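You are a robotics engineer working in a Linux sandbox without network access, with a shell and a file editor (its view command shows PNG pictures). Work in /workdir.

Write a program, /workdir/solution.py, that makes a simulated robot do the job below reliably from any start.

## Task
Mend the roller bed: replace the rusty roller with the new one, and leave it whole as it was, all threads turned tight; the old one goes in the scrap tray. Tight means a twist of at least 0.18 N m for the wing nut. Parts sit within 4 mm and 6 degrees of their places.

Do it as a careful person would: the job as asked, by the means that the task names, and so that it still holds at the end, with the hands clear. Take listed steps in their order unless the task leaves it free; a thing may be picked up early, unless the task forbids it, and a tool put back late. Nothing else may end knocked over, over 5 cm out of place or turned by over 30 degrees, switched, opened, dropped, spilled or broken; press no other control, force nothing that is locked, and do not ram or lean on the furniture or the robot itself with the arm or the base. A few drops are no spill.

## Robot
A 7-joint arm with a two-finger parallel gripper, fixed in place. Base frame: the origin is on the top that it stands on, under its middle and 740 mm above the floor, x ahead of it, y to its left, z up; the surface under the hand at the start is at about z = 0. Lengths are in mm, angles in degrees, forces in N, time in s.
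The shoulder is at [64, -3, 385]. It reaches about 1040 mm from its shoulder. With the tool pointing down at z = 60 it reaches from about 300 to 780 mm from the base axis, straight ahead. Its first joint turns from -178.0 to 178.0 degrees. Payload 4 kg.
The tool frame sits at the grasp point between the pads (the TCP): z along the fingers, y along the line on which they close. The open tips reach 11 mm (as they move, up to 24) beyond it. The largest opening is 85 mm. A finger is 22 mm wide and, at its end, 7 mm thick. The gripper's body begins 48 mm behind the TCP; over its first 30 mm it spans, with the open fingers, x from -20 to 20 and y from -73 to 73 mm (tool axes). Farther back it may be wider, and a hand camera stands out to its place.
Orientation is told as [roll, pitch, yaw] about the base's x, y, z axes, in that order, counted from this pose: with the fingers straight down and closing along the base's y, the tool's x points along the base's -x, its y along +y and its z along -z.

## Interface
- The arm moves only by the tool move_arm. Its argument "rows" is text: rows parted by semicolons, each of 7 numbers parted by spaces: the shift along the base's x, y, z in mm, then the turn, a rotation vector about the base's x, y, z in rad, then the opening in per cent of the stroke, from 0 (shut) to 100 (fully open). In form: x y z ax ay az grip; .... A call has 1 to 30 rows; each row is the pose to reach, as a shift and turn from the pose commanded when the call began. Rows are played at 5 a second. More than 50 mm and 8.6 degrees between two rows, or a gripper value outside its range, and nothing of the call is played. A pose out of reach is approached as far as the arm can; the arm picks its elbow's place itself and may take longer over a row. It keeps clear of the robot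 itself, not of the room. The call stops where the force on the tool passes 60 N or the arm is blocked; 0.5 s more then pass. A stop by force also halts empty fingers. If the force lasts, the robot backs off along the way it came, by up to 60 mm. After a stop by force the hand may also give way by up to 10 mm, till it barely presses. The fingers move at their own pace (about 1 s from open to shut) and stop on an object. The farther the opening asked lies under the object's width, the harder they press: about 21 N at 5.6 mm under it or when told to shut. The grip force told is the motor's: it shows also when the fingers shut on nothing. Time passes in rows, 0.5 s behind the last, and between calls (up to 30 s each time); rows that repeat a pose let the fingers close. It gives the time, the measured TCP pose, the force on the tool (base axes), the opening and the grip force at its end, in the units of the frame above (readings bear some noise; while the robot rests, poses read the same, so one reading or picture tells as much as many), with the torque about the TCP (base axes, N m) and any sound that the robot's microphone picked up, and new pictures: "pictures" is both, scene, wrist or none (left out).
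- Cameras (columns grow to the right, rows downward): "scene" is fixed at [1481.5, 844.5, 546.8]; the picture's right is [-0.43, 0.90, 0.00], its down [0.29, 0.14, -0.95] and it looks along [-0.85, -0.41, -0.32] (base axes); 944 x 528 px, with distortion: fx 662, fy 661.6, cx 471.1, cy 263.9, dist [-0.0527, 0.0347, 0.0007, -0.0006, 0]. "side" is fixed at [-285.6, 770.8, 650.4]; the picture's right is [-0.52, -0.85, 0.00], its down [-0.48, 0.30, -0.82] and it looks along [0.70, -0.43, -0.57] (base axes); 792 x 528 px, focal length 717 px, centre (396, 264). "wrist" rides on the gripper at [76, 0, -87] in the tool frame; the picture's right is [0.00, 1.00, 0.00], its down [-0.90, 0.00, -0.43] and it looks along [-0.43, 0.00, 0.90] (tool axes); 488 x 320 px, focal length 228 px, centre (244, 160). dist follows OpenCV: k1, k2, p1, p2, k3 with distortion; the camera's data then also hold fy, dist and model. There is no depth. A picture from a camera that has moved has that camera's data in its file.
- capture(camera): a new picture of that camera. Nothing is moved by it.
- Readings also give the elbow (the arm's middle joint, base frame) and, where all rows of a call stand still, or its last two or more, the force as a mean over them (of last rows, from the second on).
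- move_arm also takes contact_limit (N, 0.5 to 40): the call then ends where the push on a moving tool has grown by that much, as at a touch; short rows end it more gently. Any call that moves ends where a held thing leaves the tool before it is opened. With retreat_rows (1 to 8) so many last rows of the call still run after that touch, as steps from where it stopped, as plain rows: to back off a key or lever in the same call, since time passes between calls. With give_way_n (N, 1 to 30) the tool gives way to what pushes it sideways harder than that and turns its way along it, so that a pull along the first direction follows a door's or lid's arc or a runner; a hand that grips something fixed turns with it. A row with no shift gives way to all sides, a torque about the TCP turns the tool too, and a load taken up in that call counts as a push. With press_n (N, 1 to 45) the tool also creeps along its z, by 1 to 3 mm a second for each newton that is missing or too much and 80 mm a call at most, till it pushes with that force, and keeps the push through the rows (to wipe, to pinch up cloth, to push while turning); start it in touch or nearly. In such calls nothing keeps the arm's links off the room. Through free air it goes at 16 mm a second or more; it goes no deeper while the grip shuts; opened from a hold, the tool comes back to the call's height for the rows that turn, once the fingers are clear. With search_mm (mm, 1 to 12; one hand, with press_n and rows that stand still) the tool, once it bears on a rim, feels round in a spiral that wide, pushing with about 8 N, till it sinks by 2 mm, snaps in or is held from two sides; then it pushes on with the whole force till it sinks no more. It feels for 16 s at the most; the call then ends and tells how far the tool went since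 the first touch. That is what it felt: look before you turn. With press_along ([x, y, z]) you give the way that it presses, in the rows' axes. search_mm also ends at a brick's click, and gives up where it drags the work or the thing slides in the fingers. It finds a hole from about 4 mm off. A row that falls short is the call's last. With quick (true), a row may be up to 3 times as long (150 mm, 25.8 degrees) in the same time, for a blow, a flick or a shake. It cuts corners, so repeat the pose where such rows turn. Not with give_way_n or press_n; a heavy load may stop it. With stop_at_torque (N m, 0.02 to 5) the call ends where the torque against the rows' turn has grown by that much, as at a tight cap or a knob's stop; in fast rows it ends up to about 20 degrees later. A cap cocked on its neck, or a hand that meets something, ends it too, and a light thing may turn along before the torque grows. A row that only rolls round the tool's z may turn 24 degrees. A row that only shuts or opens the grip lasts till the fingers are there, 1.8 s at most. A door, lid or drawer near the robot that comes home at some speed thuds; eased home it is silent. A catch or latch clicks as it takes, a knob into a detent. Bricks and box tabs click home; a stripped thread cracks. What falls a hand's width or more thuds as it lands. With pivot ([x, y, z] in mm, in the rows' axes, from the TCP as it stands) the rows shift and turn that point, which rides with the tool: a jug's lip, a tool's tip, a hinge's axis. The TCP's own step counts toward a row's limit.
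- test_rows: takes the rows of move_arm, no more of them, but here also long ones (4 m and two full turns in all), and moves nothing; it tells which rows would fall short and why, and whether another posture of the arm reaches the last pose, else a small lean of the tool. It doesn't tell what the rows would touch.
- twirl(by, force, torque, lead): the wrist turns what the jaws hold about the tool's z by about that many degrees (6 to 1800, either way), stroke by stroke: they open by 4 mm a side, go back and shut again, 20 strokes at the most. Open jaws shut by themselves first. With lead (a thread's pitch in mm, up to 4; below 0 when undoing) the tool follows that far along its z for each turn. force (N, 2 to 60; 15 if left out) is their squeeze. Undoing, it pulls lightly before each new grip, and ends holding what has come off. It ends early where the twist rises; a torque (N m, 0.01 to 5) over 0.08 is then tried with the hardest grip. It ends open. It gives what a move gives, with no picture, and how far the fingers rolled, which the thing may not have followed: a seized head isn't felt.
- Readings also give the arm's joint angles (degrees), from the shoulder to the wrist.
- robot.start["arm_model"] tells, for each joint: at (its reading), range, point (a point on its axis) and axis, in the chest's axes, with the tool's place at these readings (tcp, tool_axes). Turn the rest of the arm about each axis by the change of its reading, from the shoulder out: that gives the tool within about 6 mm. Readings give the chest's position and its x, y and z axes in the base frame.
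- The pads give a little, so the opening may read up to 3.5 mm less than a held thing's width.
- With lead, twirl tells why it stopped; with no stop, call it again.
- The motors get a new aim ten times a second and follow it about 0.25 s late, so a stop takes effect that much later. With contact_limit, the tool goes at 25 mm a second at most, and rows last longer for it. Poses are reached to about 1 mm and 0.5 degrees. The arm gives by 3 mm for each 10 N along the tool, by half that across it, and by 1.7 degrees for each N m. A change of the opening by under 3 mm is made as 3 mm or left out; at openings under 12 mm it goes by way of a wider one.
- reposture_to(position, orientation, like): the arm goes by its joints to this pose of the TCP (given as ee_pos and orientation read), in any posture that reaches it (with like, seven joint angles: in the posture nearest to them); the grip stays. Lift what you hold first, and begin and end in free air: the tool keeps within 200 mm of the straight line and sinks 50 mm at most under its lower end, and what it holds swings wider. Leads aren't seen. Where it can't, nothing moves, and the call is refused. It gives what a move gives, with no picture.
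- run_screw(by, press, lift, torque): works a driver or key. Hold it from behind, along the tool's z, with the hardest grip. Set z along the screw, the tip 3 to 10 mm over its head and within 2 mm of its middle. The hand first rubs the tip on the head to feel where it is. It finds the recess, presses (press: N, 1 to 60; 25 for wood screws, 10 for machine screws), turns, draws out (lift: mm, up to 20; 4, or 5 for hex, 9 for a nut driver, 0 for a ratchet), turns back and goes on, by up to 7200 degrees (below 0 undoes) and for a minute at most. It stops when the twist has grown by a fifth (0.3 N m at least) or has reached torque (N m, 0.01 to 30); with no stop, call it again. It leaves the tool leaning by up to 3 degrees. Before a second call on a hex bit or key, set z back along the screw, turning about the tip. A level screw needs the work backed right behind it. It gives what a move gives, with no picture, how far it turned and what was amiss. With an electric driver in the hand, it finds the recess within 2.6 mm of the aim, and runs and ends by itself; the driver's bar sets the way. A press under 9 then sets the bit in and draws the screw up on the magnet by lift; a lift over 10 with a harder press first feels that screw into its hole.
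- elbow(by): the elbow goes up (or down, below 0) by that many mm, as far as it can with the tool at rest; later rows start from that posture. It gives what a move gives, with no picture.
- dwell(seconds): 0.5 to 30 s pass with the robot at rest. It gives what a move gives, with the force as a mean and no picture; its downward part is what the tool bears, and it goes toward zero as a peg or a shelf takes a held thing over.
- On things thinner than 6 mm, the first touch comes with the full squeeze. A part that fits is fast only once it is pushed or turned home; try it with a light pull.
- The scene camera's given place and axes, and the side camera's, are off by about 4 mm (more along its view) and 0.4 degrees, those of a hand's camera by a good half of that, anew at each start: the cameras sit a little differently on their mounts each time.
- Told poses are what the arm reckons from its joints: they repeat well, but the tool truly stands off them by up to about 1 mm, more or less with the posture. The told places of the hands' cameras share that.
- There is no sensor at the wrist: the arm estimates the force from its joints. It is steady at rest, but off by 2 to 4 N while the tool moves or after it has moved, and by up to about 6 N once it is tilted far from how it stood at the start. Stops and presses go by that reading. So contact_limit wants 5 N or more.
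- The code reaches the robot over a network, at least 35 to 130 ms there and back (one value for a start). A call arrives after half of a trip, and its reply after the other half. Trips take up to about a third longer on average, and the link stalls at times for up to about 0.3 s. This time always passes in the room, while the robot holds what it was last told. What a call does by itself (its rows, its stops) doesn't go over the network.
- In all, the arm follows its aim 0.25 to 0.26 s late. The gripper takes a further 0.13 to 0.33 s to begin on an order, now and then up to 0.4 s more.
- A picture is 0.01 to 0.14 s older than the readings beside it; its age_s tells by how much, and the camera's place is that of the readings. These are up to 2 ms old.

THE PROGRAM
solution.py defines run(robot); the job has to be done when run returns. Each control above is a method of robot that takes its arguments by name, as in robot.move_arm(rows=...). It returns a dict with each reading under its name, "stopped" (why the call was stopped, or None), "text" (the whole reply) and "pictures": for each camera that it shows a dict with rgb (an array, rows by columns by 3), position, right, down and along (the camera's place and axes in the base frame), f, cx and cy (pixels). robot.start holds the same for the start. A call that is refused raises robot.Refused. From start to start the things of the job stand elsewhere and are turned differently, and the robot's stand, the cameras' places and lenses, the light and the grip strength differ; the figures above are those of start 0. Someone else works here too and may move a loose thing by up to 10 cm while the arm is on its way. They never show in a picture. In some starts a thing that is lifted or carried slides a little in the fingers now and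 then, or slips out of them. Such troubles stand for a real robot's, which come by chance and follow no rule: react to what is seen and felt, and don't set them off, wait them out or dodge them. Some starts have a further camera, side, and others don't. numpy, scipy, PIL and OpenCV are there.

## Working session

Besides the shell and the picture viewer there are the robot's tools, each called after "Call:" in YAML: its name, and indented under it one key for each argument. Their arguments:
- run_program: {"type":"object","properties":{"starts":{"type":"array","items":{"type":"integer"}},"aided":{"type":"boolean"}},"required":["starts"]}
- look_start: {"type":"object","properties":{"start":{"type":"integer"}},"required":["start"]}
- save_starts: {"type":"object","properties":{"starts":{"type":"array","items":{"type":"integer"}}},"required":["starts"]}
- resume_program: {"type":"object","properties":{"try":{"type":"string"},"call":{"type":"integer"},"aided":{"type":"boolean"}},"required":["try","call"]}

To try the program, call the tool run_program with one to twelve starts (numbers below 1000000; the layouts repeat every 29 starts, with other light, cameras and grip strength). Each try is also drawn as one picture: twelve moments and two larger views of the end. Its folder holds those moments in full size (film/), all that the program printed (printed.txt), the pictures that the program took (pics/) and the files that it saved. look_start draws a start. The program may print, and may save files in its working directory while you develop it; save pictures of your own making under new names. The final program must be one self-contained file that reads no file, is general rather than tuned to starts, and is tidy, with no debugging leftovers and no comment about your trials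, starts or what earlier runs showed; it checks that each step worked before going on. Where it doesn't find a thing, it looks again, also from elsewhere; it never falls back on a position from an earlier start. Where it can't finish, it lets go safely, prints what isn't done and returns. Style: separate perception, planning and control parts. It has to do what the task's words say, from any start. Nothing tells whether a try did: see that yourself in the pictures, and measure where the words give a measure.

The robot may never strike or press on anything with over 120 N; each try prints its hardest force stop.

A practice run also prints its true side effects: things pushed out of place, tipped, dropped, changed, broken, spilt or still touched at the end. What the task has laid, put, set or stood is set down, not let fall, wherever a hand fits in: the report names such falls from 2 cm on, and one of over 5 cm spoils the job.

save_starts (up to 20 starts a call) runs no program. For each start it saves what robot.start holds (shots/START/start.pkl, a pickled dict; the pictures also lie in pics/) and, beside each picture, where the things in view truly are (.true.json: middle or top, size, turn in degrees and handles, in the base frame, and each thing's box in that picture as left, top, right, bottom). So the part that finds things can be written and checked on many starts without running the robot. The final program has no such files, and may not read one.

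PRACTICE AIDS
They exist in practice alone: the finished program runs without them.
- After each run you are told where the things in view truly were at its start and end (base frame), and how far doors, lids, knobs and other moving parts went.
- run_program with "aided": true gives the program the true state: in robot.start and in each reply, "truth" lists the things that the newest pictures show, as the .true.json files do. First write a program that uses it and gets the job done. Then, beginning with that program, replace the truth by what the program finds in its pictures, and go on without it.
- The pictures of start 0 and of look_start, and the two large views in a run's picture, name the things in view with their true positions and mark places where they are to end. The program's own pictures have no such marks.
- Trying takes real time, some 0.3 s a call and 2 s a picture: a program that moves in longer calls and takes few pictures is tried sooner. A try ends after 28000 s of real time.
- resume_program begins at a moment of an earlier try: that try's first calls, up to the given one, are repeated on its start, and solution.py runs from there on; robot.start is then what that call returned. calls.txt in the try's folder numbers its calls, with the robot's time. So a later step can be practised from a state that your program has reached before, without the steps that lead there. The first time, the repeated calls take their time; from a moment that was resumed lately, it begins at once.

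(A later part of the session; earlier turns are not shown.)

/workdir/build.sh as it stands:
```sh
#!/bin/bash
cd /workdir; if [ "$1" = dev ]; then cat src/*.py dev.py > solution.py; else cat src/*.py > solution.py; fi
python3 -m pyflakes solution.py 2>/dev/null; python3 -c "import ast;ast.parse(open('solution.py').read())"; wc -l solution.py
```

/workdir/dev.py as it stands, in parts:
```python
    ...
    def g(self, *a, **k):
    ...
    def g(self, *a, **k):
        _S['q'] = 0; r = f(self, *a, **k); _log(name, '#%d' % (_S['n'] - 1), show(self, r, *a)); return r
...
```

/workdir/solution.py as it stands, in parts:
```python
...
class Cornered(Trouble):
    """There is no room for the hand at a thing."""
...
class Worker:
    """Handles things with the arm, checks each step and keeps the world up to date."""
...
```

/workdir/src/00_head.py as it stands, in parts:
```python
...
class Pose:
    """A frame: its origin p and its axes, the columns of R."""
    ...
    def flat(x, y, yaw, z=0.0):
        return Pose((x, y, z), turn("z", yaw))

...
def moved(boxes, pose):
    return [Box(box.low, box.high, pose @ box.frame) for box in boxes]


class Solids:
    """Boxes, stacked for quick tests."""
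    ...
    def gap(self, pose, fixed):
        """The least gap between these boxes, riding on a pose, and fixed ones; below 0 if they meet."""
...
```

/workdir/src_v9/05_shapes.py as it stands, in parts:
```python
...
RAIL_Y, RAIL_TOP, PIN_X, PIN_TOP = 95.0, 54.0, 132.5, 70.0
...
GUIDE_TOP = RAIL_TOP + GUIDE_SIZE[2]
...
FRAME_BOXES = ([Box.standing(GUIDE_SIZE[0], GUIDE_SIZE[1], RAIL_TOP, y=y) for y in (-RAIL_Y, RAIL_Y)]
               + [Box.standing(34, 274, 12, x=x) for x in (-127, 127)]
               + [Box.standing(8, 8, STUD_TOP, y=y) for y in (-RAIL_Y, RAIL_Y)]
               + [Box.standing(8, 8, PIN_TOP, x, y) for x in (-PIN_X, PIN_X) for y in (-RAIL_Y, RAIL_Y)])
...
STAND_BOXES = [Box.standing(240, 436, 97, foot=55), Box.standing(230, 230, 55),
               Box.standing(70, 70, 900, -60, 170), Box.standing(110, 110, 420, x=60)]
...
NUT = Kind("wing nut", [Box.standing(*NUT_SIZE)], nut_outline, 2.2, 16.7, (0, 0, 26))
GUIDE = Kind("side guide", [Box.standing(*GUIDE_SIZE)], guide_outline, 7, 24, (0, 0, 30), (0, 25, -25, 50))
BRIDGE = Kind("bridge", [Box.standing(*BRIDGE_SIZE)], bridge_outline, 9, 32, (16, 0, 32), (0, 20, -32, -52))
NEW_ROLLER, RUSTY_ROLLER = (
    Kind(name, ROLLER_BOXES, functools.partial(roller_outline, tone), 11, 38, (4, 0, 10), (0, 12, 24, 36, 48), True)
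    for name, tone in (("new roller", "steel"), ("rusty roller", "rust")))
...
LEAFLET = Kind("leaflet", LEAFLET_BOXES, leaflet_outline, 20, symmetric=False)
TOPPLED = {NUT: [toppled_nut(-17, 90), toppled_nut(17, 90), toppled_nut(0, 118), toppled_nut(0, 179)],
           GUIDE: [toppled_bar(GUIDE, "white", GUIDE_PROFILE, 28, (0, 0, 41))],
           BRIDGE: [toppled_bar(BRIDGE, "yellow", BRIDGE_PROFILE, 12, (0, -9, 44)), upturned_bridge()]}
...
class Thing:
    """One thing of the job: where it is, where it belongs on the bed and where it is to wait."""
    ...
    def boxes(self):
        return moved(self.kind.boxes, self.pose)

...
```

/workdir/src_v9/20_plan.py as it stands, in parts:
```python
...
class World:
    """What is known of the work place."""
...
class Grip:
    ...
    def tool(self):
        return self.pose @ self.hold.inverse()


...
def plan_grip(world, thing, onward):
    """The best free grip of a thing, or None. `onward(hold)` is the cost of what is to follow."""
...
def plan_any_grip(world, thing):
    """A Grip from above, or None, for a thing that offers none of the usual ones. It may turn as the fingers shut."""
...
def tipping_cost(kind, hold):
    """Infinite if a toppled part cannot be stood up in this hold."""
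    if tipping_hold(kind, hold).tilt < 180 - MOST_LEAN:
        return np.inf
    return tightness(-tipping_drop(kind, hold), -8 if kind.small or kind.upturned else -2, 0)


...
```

```bash
cd /workdir && cat worlds.py lib.py | head -120; sed -n 1,20p runs/071_start403/log.txt; cat drop.sh dev_drop.py; sed -n 225,306p src/05_shapes.py
```

```text
from lib import *
import re,sys
np.set_printoptions(precision=0,suppress=True,linewidth=200)
KINDS={k.name:k for k in (LEAFLET,TRAY,NEW_ROLLER,REST)}
def build():
    W=pickle.load(open('v/worlds.pkl','rb')) if os.path.exists('v/worlds.pkl') else {}
    for d in sorted(glob.glob('runs/0[2-9]*_start*/looks.pkl'))[::-1]:
        run=d.split('/')[1]; s=int(run.split('start')[1])
        if s in W or run<'025': continue
        log=open('runs/%s/log.txt'%run).read(); m=re.search(r'> remove wing nut #(\d+)',log)
        if not m or 'mount' not in log: continue
        f=lambda t:np.array([float(v) for v in t.split()])
        P=lambda m:Pose(f(m[0]),Rotation.from_euler('xyz',f(m[1]),degrees=True).as_matrix())
        L=looks(run); ns=[n for n in sorted(L) if n<=int(m.group(1))]
        bed=P(re.search(r'= \[([^\]]*)\]\[([^\]]*)\] mount',log).groups())
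        vs=[lview(L[n],mount=L[ns[-1]]['mount']) for n in ns[1:6]]
        th={}
        for k in list(KINDS)+['rusty roller']:
            m=re.search(r'    %s \[([^\]]*)\]\[([^\]]*)\] ->'%k,log)
            if m: p=P(m.groups()); th[k]=(p.p,p.R)
        W[s]=dict(bed=(bed.p,bed.R),things=th,bare=Bench(vs,bed).bare,run=run)
    pickle.dump(W,open('v/worlds.pkl','wb'))
def job_of(w):
    job=Job.__new__(Job); job.world=World(); bed=Pose(*w['bed'])
    import lib
    lib.find_rusty_slot=lambda v,b:32.0*np.sign(b.local(w['things']['rusty roller'][0])[0])
    job.find_around_bed=lambda v,k,needed:Thing(k,Pose(*w['things'][k.name])) if k.name in w['things'] else None
    job.take_stock(None,bed)
    b=Bench.__new__(Bench); b.corner=bed.p[:2]-b.REACH; b.bare=w['bare']; b.top=np.zeros(b.bare.shape,np.uint8)
    cv2.fillConvexPoly(b.top,cv2.convexHull(np.concatenate(blobs(b.bare,300)).astype(np.int32)),1)
    b.edge=b.distance_map(b.top); job.world.bench=b
    job.frame=bed if bed.local(job.tray.pose.p)[0]>0 else bed.turned('z',180)
    return job
def all_worlds(): return sorted(pickle.load(open('v/worlds.pkl','rb')).items())
def plot(job,extra=[],paths=[]):
    w=job.world; X,Y=np.meshgrid(np.arange(-560,560,2),np.arange(500,-260,-2)); P=job.frame(np.stack([X,Y,0*X],-1))
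    im=np.full((380,560,3),255,np.uint8); c=w.bench.cells(P)
    im[read(w.bench.top,c)>0]=(225,225,225); im[read(w.bench.bare.astype(np.uint8),c)>0]=(200,235,200)
    f=lambda P:((job.frame.local(P)[:,:2]*(1,-1)+(560,500))/2).astype(np.int32)
    cv2.line(im,(0,350),(560,350),(0,0,0))
    for b in w.boxes(): cv2.polylines(im,[cv2.convexHull(f(b.points()))],True,(90,90,90))
    for b in extra: cv2.polylines(im,[cv2.convexHull(f(b.points()))],True,(0,0,255),2)
    for p in paths: cv2.polylines(im,[f(np.array(p))],False,(255,0,0),1)
    for r in (262,720): cv2.circle(im,tuple(f(SHOULDER[None])[0].tolist()),r//2,(255,180,120))
    return im
if __name__=='__main__': build(); print([(s,s%29) for s,_ in all_worlds()])
import glob,pickle,numpy as np,cv2,time,util,mont
exec(''.join(open(f).read() for f in sorted(glob.glob('/workdir/src/*.py'))),globals())
def surveys():
    for f in sorted(glob.glob('/workdir/runs/01[34]_start*/survey.pkl')):
        yield int(f.split('start')[1].split('/')[0]),pickle.load(open(f,'rb'))
def tr(T,name): return [t for t in T if t['name']==name]
def draw(view,pose,outline,k=2,col=(0,0,255),im=None):
    if im is None: im=cv2.resize(np.asarray(view.picture['rgb'])[...,::-1].copy(),None,fx=k,fy=k,interpolation=cv2.INTER_CUBIC)
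    for e in outline(pose.local(view.camera.p)):
        for u in view.project(pose(e.points)):
            cv2.circle(im,tuple(np.round(((u+.5)*k-.5)*16).astype(int).tolist()),12,col,-1,cv2.LINE_AA,4)
    return im
def sview(d,mount=np.zeros(6)):
    T=tool_pose(d['reading'])
    return View(d['pic'],mount).behind(moved(finger_boxes(d['reading']['gripper_width']),T),True)
import os
def fitted():
    if os.path.exists('/workdir/v/fitted.pkl'): F=pickle.load(open('/workdir/v/fitted.pkl','rb'))
    else: F={}
    for i,S in surveys():
        if i not in F:
            vs=[sview(d) for d in S['data']]
            r1,q1=fit_edges(vs[:1],bed_outline,spot_bed(vs[:1])[0],(10,10,0,0,0,5))
            p,q=fit_edges(vs,bed_outline,r1,(5,5,1,.2,.2,2),mount_slack=(2.5,2.5,2.5,.3,.3,.3))
            F[i]=(p.p,p.R,vs[0].mount); pickle.dump(F,open('/workdir/v/fitted.pkl','wb'))
        T=util.load(i)[1]+[t for d in S['data'] for t in d['truth']]; p=Pose(*F[i][:2])
        if p.local(tr(T,'rusty roller')[0]['centre'])[0]<0: p=p@Pose.flat(0,0,180)
        yield i,S,[sview(d,F[i][2]) for d in S['data']],p,T
def looks(run):
    d=sorted(glob.glob('/workdir/runs/%s*'%run))[0]
    L=pickle.load(open(d+'/looks.pkl','rb'))
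    F=sorted(glob.glob(d+'/pics/*_wrist.png'),key=lambda f:int(os.path.basename(f).split('_')[0]))
    F=[f for f in F if not os.path.basename(f).startswith('000')]
    F=F[len(F)-len(L):] if len(F)>len(L) else F
    for l,f in zip(L,F):
        l['file']=f; l['T']=Pose(*l['tool'])
    return {l['n']:l for l in L}
def lview(l,mask=True,mount=None):
    pic=dict(l['pic'],rgb=cv2.imread(l['file'])[...,::-1])
    v=View(pic,l['mount'] if mount is None else mount); v.picture=pic
    return v.behind(moved(finger_boxes(l['width']),l['T']),True) if mask else v
> survey  #0
  = [409.6 296.9  -0.4][ 0.   0.  44.9] mount [-2.2  1.9 -1.8  0.1  0.  -0.1]
    wing nut [476.6 229.6 111.6][ 0.   0.  44.9] -> [545.6 232.9   0. ][  0.    0.  134.9]
    wing nut [342.5 364.2 111.6][ 0.   0.  44.9] -> [361.6 528.9   0. ][ 0.   0.  74.9]
    side guide [476.6 229.6  53.6][ 0.   0.  44.9] -> [545.6 512.9   0. ][  0.    0.  112.4]
    side guide [342.5 364.2  53.6][ 0.   0.  44.9] -> [377.6 608.9   0. ][  0.    0.  134.9]
    bridge [409.6 296.9  81.6][  0.    0.  134.9] -> [145.6 336.9   0. ][ 0.   0.  52.4]
    rusty roller [432.2 319.5  46.6][  0.    0.  134.9] -> None
    leaflet [170.4 445.7   0.3][ 0.   0.  49.7] -> None
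    scrap tray [651.9 588.1  -0.9][  0.    0.  107.4] -> None
    new roller [275.  418.2  17.5][ 0.   0.4 68.6] -> None
    roller rest [228.9 145.3  -0.4][  0.    0.  134.9] -> None
> remove wing nut #29
  > undo  #29
    > reach  #29
      grip #36 [-0.  -0.4 25.9] w16.8
      = None
    grip #41 [ 0.7  0.4 25.8] w16.8
    grip #46 [ 0.7  0.2 26.9] w15.6
    grip #51 [ 0.4  0.7 27.4] w15.6
#!/bin/bash
# usage: drop.sh chance most which
./build.sh dev >/dev/null; echo "CHANCE, MOST, WHICH = $1, $2, '$3'" >> solution.py; cat dev_drop.py >> solution.py

# ---- induced drops (development) ----
_R = np.random.default_rng(); _D = dict(left=None, who=None, count={})
_follow = Arm.follow
def _follow2(self, poses, **k):
    w = _S['job'].worker; poses = list(poses)
    if w.held is None or 'stop_at_torque' in k:
        if w.held is None: _D['who'] = None
        return _follow(self, poses, **k)
    if _D['who'] is not w.held:
        _D['who'] = w.held; n = _D['count'].get(w.held, 0)
        _D['left'] = _R.uniform(20, 300) if self.aim.p[2] < 200 and _R.random() < CHANCE and n < MOST and w.held.kind.name in WHICH else 1e9
    at = self.aim
    for i, p in enumerate(poses):
        d = at.distance(p)
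        if d > _D['left']:
            _follow(self, poses[:i] + [at.toward(p, _D['left'] / d)], **k)
            _D['count'][w.held] = _D['count'].get(w.held, 0) + 1; _D['left'] = 1e9
            self.opening = self.width + 14
            rest = poses[i:i + 3]; rest = rest if rest[-1].p[2] >= self.aim.p[2] - 1 else [self.aim]
            _follow(self, rest); self.play([self.STILL] * 2); self.set_opening(0)
            return False
        _D['left'] -= d; at = p
    return _follow(self, poses, **k)
Arm.follow = _follow2
        return bool(self.upright) and self.standing.tilt > 150


def toppled_bar(kind, tone, profile, width, grip):
    """A bar that lies on its side. It is taken by the upper rims of its top and its underside."""
    _, thickness, height = kind.boxes[0].high - kind.boxes[0].low
    standing = Pose((0, height / 2, thickness / 2), turn("x", 90))
    border = [edges.moved(standing) for edges in side_outline(tone, profile, thickness / 2, 4)]
    arch = border[2].only(np.abs(border[2].points[:, 1]) < height / 2 - 1)

    def outline(eye):
        return [edges.facing_away(eye) for edges in border] + [arch]

    return Kind(kind.name, moved(kind.boxes, standing), outline, kind.grain, width, grip, (0, 15, -15, 30),
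                symmetric=not len(arch.points), upright=kind, standing=standing)


def upturned_bridge():
    """The bridge with its feet up. It is taken by its plate."""
    (foot_x, foot_height), sides = BRIDGE_PROFILE[1], rectangle("yellow", *BRIDGE_SIZE)[0]
    plate = sides.only(np.abs(sides.points[:, 0]) < foot_x - 4).moved(Pose((0, 0, -foot_height)))
    feet = sides.only(np.abs(sides.points[:, 0]) > foot_x + 2)

    def outline(eye):
        return [edges.facing_away(eye) for edges in (plate, feet)] + bridge_outline(eye)[1:]

    return Kind(BRIDGE.name, BRIDGE.boxes, outline, BRIDGE.grain, BRIDGE.width, (0, 0, 26), (0, 15, -15, 30),
                upright=BRIDGE, standing=Pose((0, 0, BRIDGE_SIZE[2]), turn("x", 179.9)))


def toppled_nut(roll, tilt):
    """A nut that rests on its hub and one wing, or on both wings. It is taken by the wing tips, over its frame."""
    axes = turn("z", 90) @ turn("y", roll) @ turn("x", tilt)
    hull = np.concatenate([circle("steel", (0, 0, z), 8).points for z in (0, HUB_TOP)]
                          + [grid([-x, x], [-WING_HALF, WING_HALF], [z]) for x, z in NUT_PROFILE]) @ axes.T
    standing = Pose((-WING_TIP_Z * axes[0, 2], 0, -hull[:, 2].min()), axes)
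    border = side_outline("steel", NUT_PROFILE, WING_HALF, 1.5)
    wings = [edges.only(np.abs(edges.points[:, 0]) > FOOT_RADIUS) for edges in border]
    foot_line = border[2].only(border[2].points[:, 2] == 0)

    def outline(eye):
        groups = upturned_nut_outline(eye)
        if tilt < 150:
            groups = wings + (groups[:2] if unit(standing.local(eye))[2] < -0.3 else [foot_line])
        return [edges.moved(standing) for edges in groups]

    return Kind(NUT.name, [Box(hull.min(0) + standing.p, hull.max(0) + standing.p)], outline,
                NUT.grain, 39.4, (0, 0, 23), symmetric=False, upright=NUT, standing=standing)


NUT = Kind("wing nut", [Box.standing(*NUT_SIZE)], nut_outline, 2.2, 16.7, (0, 0, 26))
GUIDE = Kind("side guide", [Box.standing(*GUIDE_SIZE)], guide_outline, 7, 24, (0, 0, 30), (0, 25, -25, 50))
BRIDGE = Kind("bridge", [Box.standing(*BRIDGE_SIZE)], bridge_outline, 9, 32, (16, 0, 32), (0, 20, -32, -52))
NEW_ROLLER, RUSTY_ROLLER = (
    Kind(name, ROLLER_BOXES, functools.partial(roller_outline, tone), 11, 38, (4, 0, 10), (0, 12, 24, 36, 48), True)
    for name, tone in (("new roller", "steel"), ("rusty roller", "rust")))
TRAY = Kind("scrap tray", TRAY_BOXES, tray_outline, 20)
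REST = Kind("roller rest", REST_BOXES, rest_outline, 8)
LEAFLET = Kind("leaflet", LEAFLET_BOXES, leaflet_outline, 20, symmetric=False)
TOPPLED = {NUT: [toppled_nut(-17, 90), toppled_nut(17, 90), toppled_nut(0, 118), toppled_nut(0, 179)],
           GUIDE: [toppled_bar(GUIDE, "white", GUIDE_PROFILE, 28, (0, 0, 41))],
           BRIDGE: [toppled_bar(BRIDGE, "yellow", BRIDGE_PROFILE, 12, (0, -9, 44)), upturned_bridge()]}


@dataclass(eq=False)
class Thing:
    """One thing of the job: where it is, where it belongs on the bed and where it is to wait."""
    kind: Kind
    pose: Pose
    seat: Pose = None
    parking: Pose = None
    lost: bool = False
    missed_at: Pose = None      # the pose in which a close look has failed to show it
    tried: tuple = ()           # the tool's poses in which the fingers have failed to take it

    @property
    def boxes(self):
        return moved(self.kind.boxes, self.pose)

    @property
    def seated(self):
        return self.pose is self.seat
```

```bash
cd /workdir && cat > t84.py <<'EOF'
from worlds import *
bed=Pose.flat(409.6,296.9,44.9,-0.4)
def world(with_roller):
    w=World(); w.bed=bed
    part=lambda k,x,y,yaw,z:(lambda s:Thing(k,s,s))(bed@Pose.flat(x,y,yaw,z))
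    w.things=[part(GUIDE,0,y,0,RAIL_TOP) for y in(-95,95)]+[part(BRIDGE,0,0,90,GUIDE_TOP),Thing(LEAFLET,Pose.flat(170.4,445.7,49.7))]
    if with_roller: w.things.append(Thing(NEW_ROLLER,Pose.flat(275,418.2,68.6,19)))
    w.fixed=STAND_BOXES+moved(FRAME_BOXES,bed)
    return w
for wr in (True,False):
  for k in TOPPLED[NUT][:3]:
    w=world(wr); n=Thing(k,Pose.flat(292.8,377.3,-122.6)); w.things.append(n)
    t=time.time(); g=plan_grip(w,n,lambda h:tipping_cost(k,h)); a=plan_any_grip(w,n)
    print(wr, g and (g.tool.p,round(g.tool.tilt)), a and (a.tool.p,round(a.tool.tilt)), round(time.time()-t,1))
# map of where a fallen nut beside the bed can be got at with nothing else around
rng=np.random.default_rng(0)
for y in (116,120,124,128,132,136,140,150):
    ok=0
    for i in range(8):
        w=world(False); k=TOPPLED[NUT][i%3]; n=Thing(k,bed@Pose.flat(rng.uniform(-80,80),y,rng.uniform(0,360))); 
        if Solids(k.boxes).gap(n.pose,Solids(w.boxes()))<-2: print('.',end=''); continue
        w.things.append(n)
        print('G' if plan_grip(w,n,lambda h:0) else 'a' if plan_any_grip(w,n) else '-',end='',flush=True)
    print(' y',y)
EOF
time python3 t84.py
```

```text
True None None 2.2
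True None None 2.2
True None None 2.3
False None (array([295., 381.,  27.]), 168) 1.1
False None (array([295., 381.,  27.]), 168) 1.1
False None (array([295., 381.,  26.]), 168) 1.1
...a.... y 116
........ y 120
a......a y 124
aG..a.aa y 128
aaaaaaaa y 132
aaGaGaaa y 136
aGGaaaGa y 140
aaaaaaGG y 150
real	0m44.736s
user	0m42.754s
sys	0m0.127s
```

```bash
cd /workdir && ./drop.sh 1.0 1 "wing nut" && cat >> solution.py <<'EOF'

_su = Worker.stand_up
def _su2(self, thing):
    if not _S['job'].new.seated:
        _S['ev'].append('FORCED WAIT'); raise Cornered('forced')
    return _su(self, thing)
Worker.stand_up = _su2
EOF
```

```text
(no output)
```

Call:
run_program:
  starts: [403,282,283,284]
  aided: true

```text
start 403: the program ran to its end; ended at 1040 s after 569 calls; force stops 0; side effects: none; picture: runs/073_start403/film.png
truly, at the start (base frame, mm): roller middle [342.0, 229.0, 47.0], turned 45.0 degrees; roller middle [387.0, 274.0, 47.0], turned 45.0 degrees; new roller middle [276.0, 418.0, 19.0], turned 158.0 degrees; roller middle [478.0, 365.0, 47.0], turned 45.0 degrees; side guide middle [477.0, 230.0, 68.0], turned 45.0 degrees; side guide middle [343.0, 364.0, 68.0], turned 45.0 degrees; gauge bridge middle [410.0, 297.0, 97.0], turned 45.0 degrees; wing nut middle [477.0, 230.0, 123.0], turned 45.0 degrees; wing nut middle [343.0, 364.0, 123.0], turned 45.0 degrees; rusty roller middle [433.0, 320.0, 47.0], turned 45.0 degrees; bed scrap top [652.0, 588.0, 4.0], turned 18.0 degrees
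truly, at the end (base frame, mm): roller middle [342.0, 229.0, 47.0], turned 45.0 degrees; roller middle [387.0, 274.0, 47.0], turned 45.0 degrees; new roller middle [432.0, 320.0, 47.0], turned -135.0 degrees; roller middle [478.0, 365.0, 47.0], turned 45.0 degrees; side guide middle [478.0, 230.0, 68.0], turned 45.0 degrees; side guide middle [343.0, 364.0, 68.0], turned 45.0 degrees; gauge bridge middle [410.0, 298.0, 97.0], turned 45.0 degrees; wing nut middle [477.0, 230.0, 123.0], turned -105.0 degrees; wing nut middle [343.0, 364.0, 123.0], turned 104.0 degrees; rusty roller middle [677.0, 596.0, 23.0], turned 18.0 degrees; bed scrap top [652.0, 588.0, 4.0], turned 18.0 degrees; leaflet middle [98.0, 507.0, 133.0], turned 50.0 degrees
The roller bed is mended.
REPOSTURE #12; DROP wing nut is  #110 z104; back #110; locate wing nut #112; DROP wing nut is  #201 z165; back #201; locate wing nut #203; back #306; locate rusty roller #307; back #567 calls 570 t 1039.7

start 282: the program ran to its end; ended at 1107 s after 600 calls; force stops 0; side effects: none; picture: runs/073_start282/film.png
truly, at the start (base frame, mm): roller middle [655.0, -117.0, 47.0], turned 135.0 degrees; roller middle [610.0, -72.0, 47.0], turned 135.0 degrees; new roller middle [661.0, -235.0, 19.0], turned -39.0 degrees; roller middle [519.0, 19.0, 47.0], turned 135.0 degrees; side guide middle [654.0, 18.0, 68.0], turned 135.0 degrees; side guide middle [520.0, -116.0, 68.0], turned 135.0 degrees; gauge bridge middle [587.0, -49.0, 97.0], turned 135.0 degrees; wing nut middle [654.0, 18.0, 123.0], turned 135.0 degrees; wing nut middle [520.0, -116.0, 123.0], turned 135.0 degrees; rusty roller middle [564.0, -27.0, 47.0], turned 135.0 degrees; bed scrap top [418.0, 149.0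, 4.0], turned 143.0 degrees; leaflet middle [324.0, -265.0, 133.0], turned 137.0 degrees
truly, at the end (base frame, mm): roller middle [655.0, -117.0, 47.0], turned 135.0 degrees; roller middle [610.0, -72.0, 47.0], turned 135.0 degrees; new roller middle [565.0, -27.0, 47.0], turned 135.0 degrees; roller middle [519.0, 19.0, 47.0], turned 135.0 degrees; side guide middle [655.0, 18.0, 68.0], turned 135.0 degrees; side guide middle [521.0, -116.0, 68.0], turned 135.0 degrees; gauge bridge middle [587.0, -50.0, 97.0], turned 135.0 degrees; wing nut middle [654.0, 18.0, 123.0], turned -127.0 degrees; wing nut middle [520.0, -116.0, 123.0], turned -149.0 degrees; rusty roller middle [422.0, 148.0, 23.0], turned 144.0 degrees; bed scrap top [418.0, 149.0, 4.0], turned 143.0 degrees; leaflet middle [324.0, -265.0, 133.0], turned 137.0 degrees; scrap tray middle [418.0, 149.0, 20.0], turned 143.0 degrees
The roller bed is mended.
DROP wing nut is  #101 z136; back #101; locate wing nut #103; DROP wing nut is  #210 z119; back #210; locate wing nut #212; DROP wing nut is  #500 z165; back #500; locate wing nut #502; back #598 calls 601 t 1107.4

start 283: the program ran to its end; ended at 1062 s after 583 calls; force stops 0; side effects: none; picture: runs/073_start283/film.png
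truly, at the start (base frame, mm): roller middle [655.0, -117.0, 47.0], turned 135.0 degrees; roller middle [610.0, -72.0, 47.0], turned 135.0 degrees; new roller middle [737.0, -228.0, 27.0], turned 135.0 degrees; roller middle [519.0, 19.0, 47.0], turned 135.0 degrees; side guide middle [654.0, 18.0, 68.0], turned 135.0 degrees; side guide middle [520.0, -116.0, 68.0], turned 135.0 degrees; gauge bridge middle [587.0, -49.0, 97.0], turned 135.0 degrees; wing nut middle [654.0, 18.0, 123.0], turned 135.0 degrees; wing nut middle [520.0, -116.0, 123.0], turned 135.0 degrees; rusty roller middle [564.0, -27.0, 47.0], turned 135.0 degrees; bed scrap top [365.0, 133.0, 4.0], turned 141.0 degrees; scrap tray middle [365.0, 133.0, 20.0], turned 141.0 degrees
truly, at the end (base frame, mm): roller middle [655.0, -117.0, 47.0], turned 135.0 degrees; roller middle [610.0, -72.0, 47.0], turned 135.0 degrees; new roller middle [565.0, -25.0, 47.0], turned 135.0 degrees; roller middle [519.0, 19.0, 47.0], turned 135.0 degrees; side guide middle [655.0, 18.0, 68.0], turned 135.0 degrees; side guide middle [520.0, -117.0, 68.0], turned 135.0 degrees; gauge bridge middle [588.0, -50.0, 97.0], turned 135.0 degrees; wing nut middle [654.0, 18.0, 123.0], turned -138.0 degrees; wing nut middle [520.0, -116.0, 123.0], turned -154.0 degrees; rusty roller middle [364.0, 135.0, 23.0], turned 141.0 degrees; bed scrap top [365.0, 133.0, 4.0], turned 141.0 degrees; leaflet middle [308.0, -268.0, 133.0], turned 132.0 degrees; scrap tray middle [365.0, 133.0, 20.0], turned 141.0 degrees
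The roller bed is mended.
DROP wing nut is  #190 z112; back #190; locate wing nut #192; DROP wing nut is  #396 z138; back #396; locate wing nut #398; back #581 calls 584 t 1061.9

start 284: the program ran to its end; ended at 1109 s after 653 calls; force stops 0; side effects: none; picture: runs/073_start284/film.png
truly, at the start (base frame, mm): roller middle [300.0, -201.0, 47.0], turned -45.0 degrees; roller middle [345.0, -246.0, 47.0], turned -45.0 degrees; new roller middle [304.0, -85.0, 19.0], turned 141.0 degrees; roller middle [436.0, -337.0, 47.0], turned -45.0 degrees; side guide middle [301.0, -336.0, 68.0], turned -45.0 degrees; side guide middle [435.0, -202.0, 68.0], turned -45.0 degrees; gauge bridge middle [368.0, -269.0, 97.0], turned -45.0 degrees; wing nut middle [301.0, -336.0, 123.0], turned -45.0 degrees; wing nut middle [435.0, -202.0, 123.0], turned -45.0 degrees; rusty roller middle [390.0, -291.0, 47.0], turned -45.0 degrees; bed scrap top [715.0, -489.0, 4.0], turned -70.0 degrees; leaflet middle [603.0, -63.0, 133.0], turned -47.0 degrees
truly, at the end (base frame, mm): roller middle [300.0, -201.0, 47.0], turned -45.0 degrees; roller middle [345.0, -246.0, 47.0], turned -45.0 degrees; new roller middle [391.0, -292.0, 47.0], turned -45.0 degrees; roller middle [436.0, -337.0, 47.0], turned -45.0 degrees; side guide middle [301.0, -336.0, 68.0], turned -45.0 degrees; side guide middle [436.0, -202.0, 68.0], turned -45.0 degrees; gauge bridge middle [368.0, -269.0, 97.0], turned -45.0 degrees; wing nut middle [301.0, -336.0, 123.0], turned 41.0 degrees; wing nut middle [435.0, -202.0, 123.0], turned 22.0 degrees; rusty roller middle [715.0, -488.0, 23.0], turned 111.0 degrees; bed scrap top [715.0, -489.0, 4.0], turned -70.0 degrees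; leaflet middle [603.0, -63.0, 133.0], turned -47.0 degrees
The roller bed is mended.
DROP wing nut is  #113 z72; back #113; locate wing nut #115; DROP wing nut is  #236 z139; back #236; locate wing nut #238; back #651 calls 654 t 1108.7
```

```bash
cd /workdir && cat topple.sh dev_topple.py toss.sh dev_toss.py; grep -n "" runs/073_start284/log.txt | grep -n -i "fasten\|put_on\|tighten\|bring\|rises\|#[0-9]* t" | sed -n 1,80p | cut -c1-200
```

```text
#!/bin/bash
./build.sh dev >/dev/null; echo "CHANCE, MOST, WHICH = $1, $2, '$3'" >> solution.py; cat dev_topple.py >> solution.py

# ---- induced topples (development) ----
_R = np.random.default_rng(); _T = dict(count={})
_let = Worker.let_go
def _let2(self, spare=10.0):
    th, arm = self.held, self.arm
    pose = self.held_pose
    if th.kind.name in WHICH and not th.kind.upright and pose.p[2] < 15 and _T['count'].get(th, 0) < MOST and _R.random() < CHANCE:
        riding, obs = Solids(self.riding()), self.world.obstacles(th)
        opts = []
        for h in (40, 55, 70):
            up = arm.aim.raised(h)
            for a in _R.permutation([-64, 64]):
                t = up.swung(pose.p + (0, 0, h + 12), Rotation.from_rotvec(np.radians(a) * pose.R[:, 0]).as_matrix())
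                if read(self.world.bench.distance_map(self.world.bench.top), self.world.bench.cells(pose.p - 80 * (t.R[:, 2] * (1, 1, 0)) * -1)) > 40 and strain(t) < np.inf and strain(t.raised(60)) < np.inf and all(riding.gap(q, obs) > 8 for q in line(up, t) + [t.raised(60)]): opts.append((up, t))
        if opts:
            _T['count'][th] = _T['count'].get(th, 0) + 1
            up, t = opts[0]
            arm.move(up)
            for k in (.25, .5, .75, 1): arm.move(up.toward(t, k)); arm.raise_elbow(35)
            low = min(b.points()[:, 2].min() for b in moved(self.riding(), t)); t = t.raised(1 - low) if riding.gap(t.raised(1 - low), obs) > 0 else t
            arm.move(t); arm.set_opening(th.kind.width + 25); arm.move(t.raised(70)); arm.move(within_reach(up.raised(60)))
            self.release(); th.pose = pose; _S['ev'].append('TOPPLE')
            raise Lost(th)
    return _let(self, spare)
Worker.let_go = _let2
#!/bin/bash
# usage: toss.sh last_step times lean
./build.sh dev >/dev/null; echo "LAST, TIMES, LEAN = $1, $2, $3" >> solution.py; cat dev_toss.py >> solution.py

# ---- toss a part again and again (development) ----
_R = np.random.default_rng(); _steps = Job.steps
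def _steps2(self):
    S = _steps(self); th = S[LAST][1]
    def toss(th):
        w, arm, world = self.worker, self.arm, self.world
        w.take(th, lambda hold: 0.0)
        edge, room, obs = world.bench.distance_map(world.bench.top), world.bench.room_map(world.boxes(th)), world.obstacles(th)
        for _ in range(20000):
            p = world.bed(_R.uniform((-400, -200, 0), (400, 200, 0)))
            if read(edge, world.bench.cells(p)) < 70 or read(room, world.bench.cells(p)) < 25: continue
            up = Pose.flat(p[0], p[1], _R.uniform(0, 360)) @ w.hold.inverse()
            t = up.turned('x', _R.choice([-LEAN, LEAN]))
            body = hand_boxes(arm.width + 16) + moved(th.kind.boxes, w.hold)
            t = t.raised(4 - min(b.points()[:, 2].min() for b in moved(body, t)))
            if strain(t) + strain(t.raised(70)) + strain(up.raised(110)) < np.inf and Solids(body).gap(t, obs) > 3 and Solids(body).gap(t.raised(50), obs) > 10 and leaning_cost(world, t, obs) < 30 and (not th.kind.reach > 50 or Solids(th.kind.boxes).gap(up @ w.hold, Solids(world.boxes(th))) > 15): break
        else: raise Trouble('no toss place')
        w.travel(t); arm.set_opening(arm.width + 16); w.release(); arm.move(t.raised(70))
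        th.lost = True; _S['ev'].append('TOSS')
    return S[:LAST + 1] + [('toss', th, toss)] * TIMES + [('end', th, lambda n: None)]
Job.steps = _steps2
26:26:    rises #79 False [ 435.4 -200.8  143.2]
28:28:    rises #87 False [ 435.3 -200.6  143.8]
30:30:    rises #94 False [ 435.1 -201.1  144.7]
32:32:    rises #101 False [ 435.1 -201.2  145. ]
34:34:    rises #107 True [ 434.8 -201.5  147.9]
46:46:    still_there #128 True q1.00 [ 581.9 -230.6    0.1][  0.    0.  -71.2] ERR [-0.1 -1.6 -0.1] yaw -0.2 tilt 0
47:47:    still_there #131 True q1.00 [ 582.1 -230.5    0.1][  0.    0.  -70.8] ERR [ 0.1 -1.5 -0. ] yaw 0.2 tilt 0
48:48:    inspect #133 True q0.96 [-0.2  0.1 26.1][-0.2 -0.1  0.5] ERR [-0.4 -1.6 -0. ] yaw 0.3 tilt 0
50:50:      inspect #135 True q0.98 [-0.1  0.4 26.1][-0.2 -0.1  0.4] ERR [-0.4 -1.1  0.2] yaw 0.2 tilt 0
52:52:    inspect #138 True q0.94 [-0.3  0.3 26.1][-0.2 -0.1  0.4] ERR [-0.2 -1.7  0.1] yaw 0.1 tilt 0
53:53:    #140 t277 [ 584.2 -230.6   26.3] F [-1.7, -0.4, 2.0] Tz 0.11 w 16.7 stopped in row 2: the force on the tool changed by as much as was asked; the commanded pose now lies on the ro 
54:54:    inspect #141 True q0.92 [-0.3  0.6 26.1][-0.2 -0.1  0.4] ERR [-0.4 -1.7  0.1] yaw 0.1 tilt 0
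70:70:    rises #206 False [ 301.  -335.4  143.2]
72:72:    rises #213 False [ 300.8 -335.6  144. ]
74:74:    rises #220 False [ 300.8 -335.5  144.6]
76:76:    rises #226 True [ 300.1 -336.3  148.1]
88:88:    still_there #259 True q1.00 [ 215.  -325.9    0.1][   0.    0. -116.] ERR [ 0.  -0.9 -0.1] yaw -0.0 tilt 0
89:89:    still_there #262 True q0.96 [ 214.9 -326.2    0.2][   0.     0.  -115.5] ERR [-0.1 -1.2  0. ] yaw 0.5 tilt 0
90:90:    inspect #264 True q0.84 [-0.5 -0.3 26. ][ 0.   0.  19.3] ERR [-0.8  0.2  0. ] yaw -0.5 tilt 0
92:92:      inspect #266 True q0.92 [ 0.  -0.2 26. ][ 0.   0.  19.1] ERR [-0.5 -1.2 -0.1] yaw -0.8 tilt 0
95:95:    #277 t500 [ 215.5 -326.7   26.2] F [-2.3, -1.2, 2.8] Tz 0.27 w 16.0 stopped in row 2: the force on the tool changed by as much as was asked; the commanded pose now lies on the ro 
100:100:    still_there #284 True q0.00 [ 367.6 -269.8   82.1][   0.     0.  -135.1] ERR [-0.4 -0.8  0.1] yaw -0.1 tilt 0
101:101:    still_there #286 True q0.00 [ 367.6 -269.8   82.1][   0.     0.  -135.1] ERR [-0.4 -0.8  0.1] yaw -0.1 tilt 0
102:102:    inspect #288 True q0.88 [-15.7   0.6  31.7][  0.6   0.2 179.9] ERR [-0.  -1.1  0.1] yaw -0.3 tilt 0
104:104:      inspect #290 True q1.00 [-16.    0.9  30.5][  1.3   0.2 179.9] ERR [ 0.3 -1.1  1.1] yaw -0.3 tilt 0
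106:106:    inspect #298 True q1.00 [-14.3   0.6  32.3][  0.1   0.2 180. ] ERR [ 0.2 -1.4 -1.1] yaw -0.2 tilt 1
107:107:    #300 t530 [ 482.2 -127.8   31.8] F [-1.2, 0.0, -2.2] Tz 0.12 w 31.5 stopped in row 2: the force on the tool changed by as much as was asked; the commanded pose now lies on the ro 
108:108:    inspect #301 True q1.00 [-14.6   0.5  32.9][   0.1   -0.2 -180. ] ERR [-0.3 -0.7 -1.1] yaw -0.2 tilt 0
112:112:    still_there #315 True q0.00 [ 434.9 -202.8   54.1][  0.    0.  134.9] ERR [-0.1 -0.8  0.1] yaw -0.1 tilt 0
113:113:    still_there #317 True q0.00 [ 434.9 -202.8   54.1][  0.    0.  134.9] ERR [-0.1 -0.8  0.1] yaw -0.1 tilt 0
114:114:    inspect #319 True q0.88 [-0.7  0.5 30.8][  0.1  -0.3 179.9] ERR [ 0.1 -1.2 -0.4] yaw -0.3 tilt 0
116:116:      inspect #321 True q0.97 [-0.7  0.4 30.8][  0.2  -0.3 180. ] ERR [-0.3 -0.7 -0.4] yaw -0.2 tilt 0
118:118:    inspect #325 True q1.00 [-1.3  0.9 30.3][  -0.6    0.3 -180. ] ERR [ 0.6 -1.4 -0.4] yaw -0.1 tilt 0
119:119:    inspect #328 True q1.00 [-1.2  0.5 30.2][  -0.6    0.3 -180. ] ERR [ 0.1 -0.5 -0. ] yaw -0.1 tilt 0
123:123:    still_there #337 True q0.00 [ 300.3 -336.8   54.1][  0.    0.  134.9] ERR [-0.7 -0.8  0.1] yaw -0.1 tilt 0
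124:124:    still_there #339 True q0.00 [ 300.3 -336.8   54.1][  0.    0.  134.9] ERR [-0.7 -0.8  0.1] yaw -0.1 tilt 0
125:125:    inspect #341 True q0.88 [-0.7  0.5 30.1][  0.7   0.1 179.7] ERR [-0.6 -0.4 -0.5] yaw -0.2 tilt 0
127:127:      inspect #343 True q1.00 [-1.   0.5 30.2][  0.7   0.1 179.8] ERR [-0.9 -0.6 -0.4] yaw -0.1 tilt 0
129:129:    inspect #347 True q1.00 [-0.5 -0.3 29.8][  0.9   0.1 179.8] ERR [-0.5 -1.2  0.3] yaw 0.2 tilt 0
130:130:    #349 t596 [ 519.6 -414.8   29.7] F [0.6, 0.3, 1.4] Tz 0.15 w 23.9 stopped in row 2: the force on the tool changed by as much as was asked; the commanded pose now lies on the ro 
131:131:    inspect #350 True q1.00 [-1.  -0.5 30. ][  1.1   0.1 179.8] ERR [-0.4 -0.3 -0.4] yaw 0.3 tilt 0
135:135:    still_there #355 True q0.00 [ 390.2 -292.5   47.1][   0.     0.  -135.1] ERR [ 0.2 -1.5  0.1] yaw -0.1 tilt 0
136:136:    still_there #357 True q0.00 [ 390.2 -292.5   47.1][   0.     0.  -135.1] ERR [ 0.2 -1.5  0.1] yaw -0.1 tilt 0
137:137:    inspect #359 True q0.90 [-7.6 -0.5 13.8][ 0.1 10.1 -0.1] ERR [-0.2 -0.2 -0.1] yaw -0.0 tilt 0
139:139:      inspect #361 True q0.97 [-7.1 -0.6 13.6][ 0.1 10.  -0.2] ERR [-0.1 -1.2  0.2] yaw -0.1 tilt 0
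141:141:    inspect #366 True q0.87 [-8.1  0.3 12.7][ 0.1 10.7 -0.4] ERR [-0.4 -1.   0.4] yaw -0.1 tilt 18
142:142:    inspect #368 True q0.78 [-7.9  0.9 15.9][0.1 7.9 0. ] ERR [ 0.9 -1.6 -2.3] yaw 0.6 tilt 18
148:148:    still_there #375 True q0.97 [304.3 -85.6  19. ][ 3.  0. 51.] ERR [ 0.3 -0.6  0. ] yaw -0.0 tilt 0
149:149:    still_there #378 True q0.81 [304.5 -85.6  18.7][ 3.   0.1 51. ] ERR [ 0.5 -0.6 -0.3] yaw -0.0 tilt 0
150:150:    inspect #380 True q0.83 [-39.9   0.4  11.2][-0.1 -0.2 -0.3] ERR [-0.2 -1.1 -1.1] yaw -0.2 tilt 1
152:152:      inspect #382 True q0.95 [-39.9   0.7   9.8][-0.1  0.2 -0.2] ERR [-0.  -0.9 -0.3] yaw -0.2 tilt 1
154:154:    inspect #387 True q1.00 [-38.7  -0.5  10. ][-0.1  0.2  0. ] ERR [-0.2 -0.8  0. ] yaw -0.1 tilt 5
155:155:    inspect #390 True q0.98 [-39.1  -0.5  10.1][-0.1  0.4 -0.1] ERR [-0.6 -1.  -0.1] yaw -0.1 tilt 5
162:162:    still_there #398 True q1.00 [ 632.2 -382.6   -0. ][   0.     0.  -135.1] ERR [ 0.2 -0.6 -0. ] yaw -0.1 tilt 0
163:163:    still_there #401 True q1.00 [ 632.1 -382.8   -0.4][   0.     0.  -135.1] ERR [ 0.1 -0.8 -0.4] yaw -0.1 tilt 0
164:164:    inspect #403 True q1.00 [-0.5  0.9 30.5][  0.3   0.2 179.9] ERR [-0.6 -1.4 -0.5] yaw -0.1 tilt 0
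166:166:      inspect #405 True q1.00 [-0.2  0.7 30.2][  0.3   0.2 180. ] ERR [-0.6 -1.1  0.1] yaw -0.0 tilt 0
168:168:    inspect #412 True q0.97 [ 0.6  0.5 30.4][  0.2   0.2 179.9] ERR [-0.2 -0.3 -0.4] yaw -0.4 tilt 0
169:169:    inspect #415 True q0.88 [ 0.6  0.3 30.8][  0.8   0.2 179.9] ERR [-0.3 -0.8 -0.4] yaw -0.4 tilt 0
176:176:    still_there #422 True q1.00 [ 519.4 -413.8   -0.1][ 0.   0.  52.2] ERR [-0.6 -0.8 -0.1] yaw 0.2 tilt 0
177:177:    still_there #425 True q1.00 [ 519.8 -413.6   -0.3][ 0.   0.  52.2] ERR [-0.2 -0.6 -0.3] yaw 0.2 tilt 0
178:178:    inspect #427 True q1.00 [-0.8 -0.4 30.4][   0.1    0.3 -179.8] ERR [ 0.2 -0.7 -0.3] yaw 0.2 tilt 0
180:180:      inspect #429 True q1.00 [-0.3 -0.5 30.2][   0.2    0.3 -179.8] ERR [-0.4 -0.7 -0.5] yaw 0.2 tilt 0
182:182:    inspect #436 True q0.99 [-0.6  0.7 30.3][  -0.     0.3 -179.9] ERR [-0.5 -0.7  0. ] yaw -0.6 tilt 0
183:183:    #438 t741 [ 301.4 -336.8   84.4] F [-0.7, 0.7, 0.2] Tz 0.15 w 23.9 stopped in row 3: the force on the tool changed by as much as was asked; the commanded pose now lies on the ro 
184:184:    inspect #439 True q0.88 [-0.5  0.6 30.5][  -0.3    0.3 -179.9] ERR [-0.5 -1.1 -0.3] yaw -0.1 tilt 0
191:191:    still_there #447 True q1.00 [ 471.7 -117.8   -0.2][  0.    0.  134.8] ERR [-0.3 -0.8 -0.2] yaw -0.2 tilt 0
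192:192:    still_there #450 True q0.99 [ 471.8 -117.7   -0.6][  0.    0.  134.8] ERR [-0.2 -0.7 -0.6] yaw -0.2 tilt 0
193:193:    inspect #452 True q1.00 [-16.    0.7  32.7][ -0.1   0.2 179.9] ERR [-0.5 -1.  -0.9] yaw -0.3 tilt 0
195:195:      inspect #454 True q0.98 [-15.8   0.5  32.5][  0.    0.2 179.9] ERR [-0.2 -1.4 -0.9] yaw -0.3 tilt 0
197:197:    inspect #457 True q0.94 [-17.1   0.7  30.2][  0.3   0.2 179.9] ERR [-0.5 -1.   1.6] yaw -0.1 tilt 0
198:198:    #459 t769 [ 380.6 -257.3  113.7] F [-1.1, -0.3, -0.8] Tz 0.24 w 31.5 stopped in row 2: the force on the tool changed by as much as was asked; the commanded pose now lies on the ro 
199:199:    inspect #460 True q0.88 [-17.4   0.9  31.5][  0.5   0.2 179.8] ERR [-0.1 -1.   0.3] yaw -0.2 tilt 0
204:204:> fasten wing nut #463
205:205:  > put_on  #463
206:206:    > bring  #463
208:208:        still_there #467 True q1.00 [ 583.6 -230.4    0.1][  0.   0. -45.] ERR [-0.4 -1.4 -0.1] yaw -0.0 tilt 0
209:209:        still_there #470 True q0.94 [ 583.4 -230.6    0.1][  0.    0.  -44.6] ERR [-0.6 -1.6 -0. ] yaw 0.4 tilt 0
210:210:        inspect #472 True q0.90 [-0.1  0.4 26. ][0.1 0.1 0.5] ERR [ 0. -1. -0.] yaw 0.3 tilt 0
212:212:          inspect #474 True q0.94 [-0.5  0.5 26. ][0.1 0.1 0.4] ERR [ 0.2 -1.6 -0. ] yaw 0.2 tilt 0
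```

```bash
cd /workdir && ./topple.sh 1.0 1 "wing nut" && cat >> solution.py <<'EOF'

_su = Worker.stand_up
def _su2(self, thing):
    if not _S['job'].new.seated:
        _S['ev'].append('FORCED WAIT'); raise Cornered('forced')
    return _su(self, thing)
Worker.stand_up = _su2
EOF
```

```text
(no output)
```

Call:
run_program:
  starts: [403,285,286]
  aided: true

```text
start 403: the program ran to its end; ended at 1226 s after 627 calls; force stops 0; side effects: none; picture: runs/074_start403/film.png
truly, at the start (base frame, mm): roller middle [342.0, 229.0, 47.0], turned 45.0 degrees; roller middle [387.0, 274.0, 47.0], turned 45.0 degrees; new roller middle [276.0, 418.0, 19.0], turned 158.0 degrees; roller middle [478.0, 365.0, 47.0], turned 45.0 degrees; side guide middle [477.0, 230.0, 68.0], turned 45.0 degrees; side guide middle [343.0, 364.0, 68.0], turned 45.0 degrees; gauge bridge middle [410.0, 297.0, 97.0], turned 45.0 degrees; wing nut middle [477.0, 230.0, 123.0], turned 45.0 degrees; wing nut middle [343.0, 364.0, 123.0], turned 45.0 degrees; rusty roller middle [433.0, 320.0, 47.0], turned 45.0 degrees; bed scrap top [652.0, 588.0, 4.0], turned 18.0 degrees
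truly, at the end (base frame, mm): roller middle [342.0, 229.0, 47.0], turned 45.0 degrees; roller middle [387.0, 274.0, 47.0], turned 45.0 degrees; new roller middle [431.0, 320.0, 47.0], turned -135.0 degrees; roller middle [478.0, 365.0, 47.0], turned 45.0 degrees; side guide middle [478.0, 230.0, 68.0], turned 45.0 degrees; side guide middle [344.0, 365.0, 68.0], turned 45.0 degrees; gauge bridge middle [410.0, 298.0, 97.0], turned 45.0 degrees; wing nut middle [477.0, 230.0, 123.0], turned 79.0 degrees; wing nut middle [343.0, 364.0, 123.0], turned 99.0 degrees; rusty roller middle [655.0, 589.0, 23.0], turned 17.0 degrees; bed scrap top [652.0, 588.0, 4.0], turned 18.0 degrees; leaflet middle [98.0, 507.0, 133.0], turned 50.0 degrees
The roller bed is mended.
REPOSTURE #12; DROP wing nut is  #106 z164; back #106; locate wing nut #108; FORCED WAIT; back #278; locate rusty roller #279; stand_up wing nut #375; get_free wing nut #375; DROP wing nut is  #385 z71; back #385; locate wing nut #387; stand_up wing nut #396; get_free wing nut #396; back #411; locate wing nut #413; stand_up wing nut #422; locate wing nut #446; back #625 calls 628 t 1225.8

start 285: the program ran to its end; ended at 1030 s after 566 calls; force stops 0; side effects: none; picture: runs/074_start285/film.png
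truly, at the start (base frame, mm): roller middle [454.0, 20.0, 47.0], turned 0.0 degrees; roller middle [518.0, 20.0, 47.0], turned 0.0 degrees; new roller middle [375.0, -11.0, 19.0], turned -11.0 degrees; roller middle [646.0, 20.0, 47.0], turned 0.0 degrees; side guide middle [550.0, -75.0, 68.0], turned 0.0 degrees; side guide middle [550.0, 115.0, 68.0], turned 0.0 degrees; gauge bridge middle [550.0, 20.0, 97.0], turned 0.0 degrees; wing nut middle [550.0, -75.0, 123.0], turned 0.0 degrees; wing nut middle [550.0, 115.0, 123.0], turned 0.0 degrees; rusty roller middle [582.0, 20.0, 47.0], turned 0.0 degrees; bed scrap top [932.0, 17.0, 4.0], turned -7.0 degrees; leaflet middle [608.0, 304.0, 133.0], turned -3.0 degrees
truly, at the end (base frame, mm): roller middle [454.0, 20.0, 47.0], turned 0.0 degrees; roller middle [518.0, 20.0, 47.0], turned 0.0 degrees; new roller middle [583.0, 19.0, 47.0], turned 0.0 degrees; roller middle [646.0, 20.0, 47.0], turned 0.0 degrees; side guide middle [551.0, -75.0, 68.0], turned 0.0 degrees; side guide middle [551.0, 114.0, 68.0], turned 0.0 degrees; gauge bridge middle [551.0, 19.0, 97.0], turned 0.0 degrees; wing nut middle [550.0, -75.0, 123.0], turned -166.0 degrees; wing nut middle [550.0, 115.0, 123.0], turned 35.0 degrees; rusty roller middle [958.0, 14.0, 23.0], turned -7.0 degrees; bed scrap top [932.0, 17.0, 4.0], turned -7.0 degrees; leaflet middle [608.0, 304.0, 133.0], turned -3.0 degrees
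The roller bed is mended.
back #273; locate rusty roller #274; DROP side guide i #340 z173; back #340; locate side guide #342; back #564 calls 567 t 1029.7

start 286: the program ran to its end; ended at 1021 s after 578 calls; force stops 0; side effects: none; picture: runs/074_start286/film.png
truly, at the start (base frame, mm): roller middle [596.0, 330.0, 47.0], turned 180.0 degrees; roller middle [532.0, 330.0, 47.0], turned 180.0 degrees; new roller middle [733.0, 310.0, 27.0], turned 180.0 degrees; roller middle [404.0, 330.0, 47.0], turned 180.0 degrees; side guide middle [500.0, 425.0, 68.0], turned -180.0 degrees; side guide middle [500.0, 235.0, 68.0], turned -180.0 degrees; gauge bridge middle [500.0, 330.0, 97.0], turned -180.0 degrees; wing nut middle [500.0, 425.0, 123.0], turned -180.0 degrees; wing nut middle [500.0, 235.0, 123.0], turned -180.0 degrees; rusty roller middle [468.0, 330.0, 47.0], turned 180.0 degrees; bed scrap top [148.0, 305.0, 4.0], turned 149.0 degrees; leaflet middle [404.0, -4.0, 133.0], turned -172.0 degrees
truly, at the end (base frame, mm): roller middle [596.0, 330.0, 47.0], turned 180.0 degrees; roller middle [532.0, 330.0, 47.0], turned 180.0 degrees; new roller middle [468.0, 331.0, 47.0], turned 180.0 degrees; roller middle [404.0, 330.0, 47.0], turned 180.0 degrees; side guide middle [501.0, 425.0, 68.0], turned 180.0 degrees; side guide middle [501.0, 235.0, 68.0], turned 180.0 degrees; gauge bridge middle [501.0, 329.0, 97.0], turned 180.0 degrees; wing nut middle [500.0, 425.0, 123.0], turned -106.0 degrees; wing nut middle [500.0, 235.0, 123.0], turned -81.0 degrees; rusty roller middle [133.0, 314.0, 23.0], turned 150.0 degrees; bed scrap top [148.0, 305.0, 4.0], turned 149.0 degrees; scrap tray middle [148.0, 305.0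, 20.0], turned 149.0 degrees
The roller bed is mended.
DROP side guide i #239 z124; back #239; locate side guide #241; back #318; locate side guide #319; back #576 calls 579 t 1021.5
```

```bash
cd /workdir && rm -rf src_v10 && cp -r src src_v10 && python3 unused.py; awk 'length>120' src/*.py; ./build.sh && python3 -m pyflakes solution.py 2>/dev/null; grep -n -i "truth\|open(\|pickle\|print(" solution.py; tail -5 solution.py
```

```text
arg nut_outline eye
arg upturned_nut_outline eye
arg rest_outline eye
arg leaflet_outline eye
lines 2466 >120: 0 >130: 0 max 120
2465 solution.py
2458:            print(f"Stopped: {trouble}. Not done: " + "; ".join(step[0] for step in to_do) + ".")
2460:            print("The roller bed is mended.")
        self.withdraw()


def run(robot):
    Job(robot).run()
```

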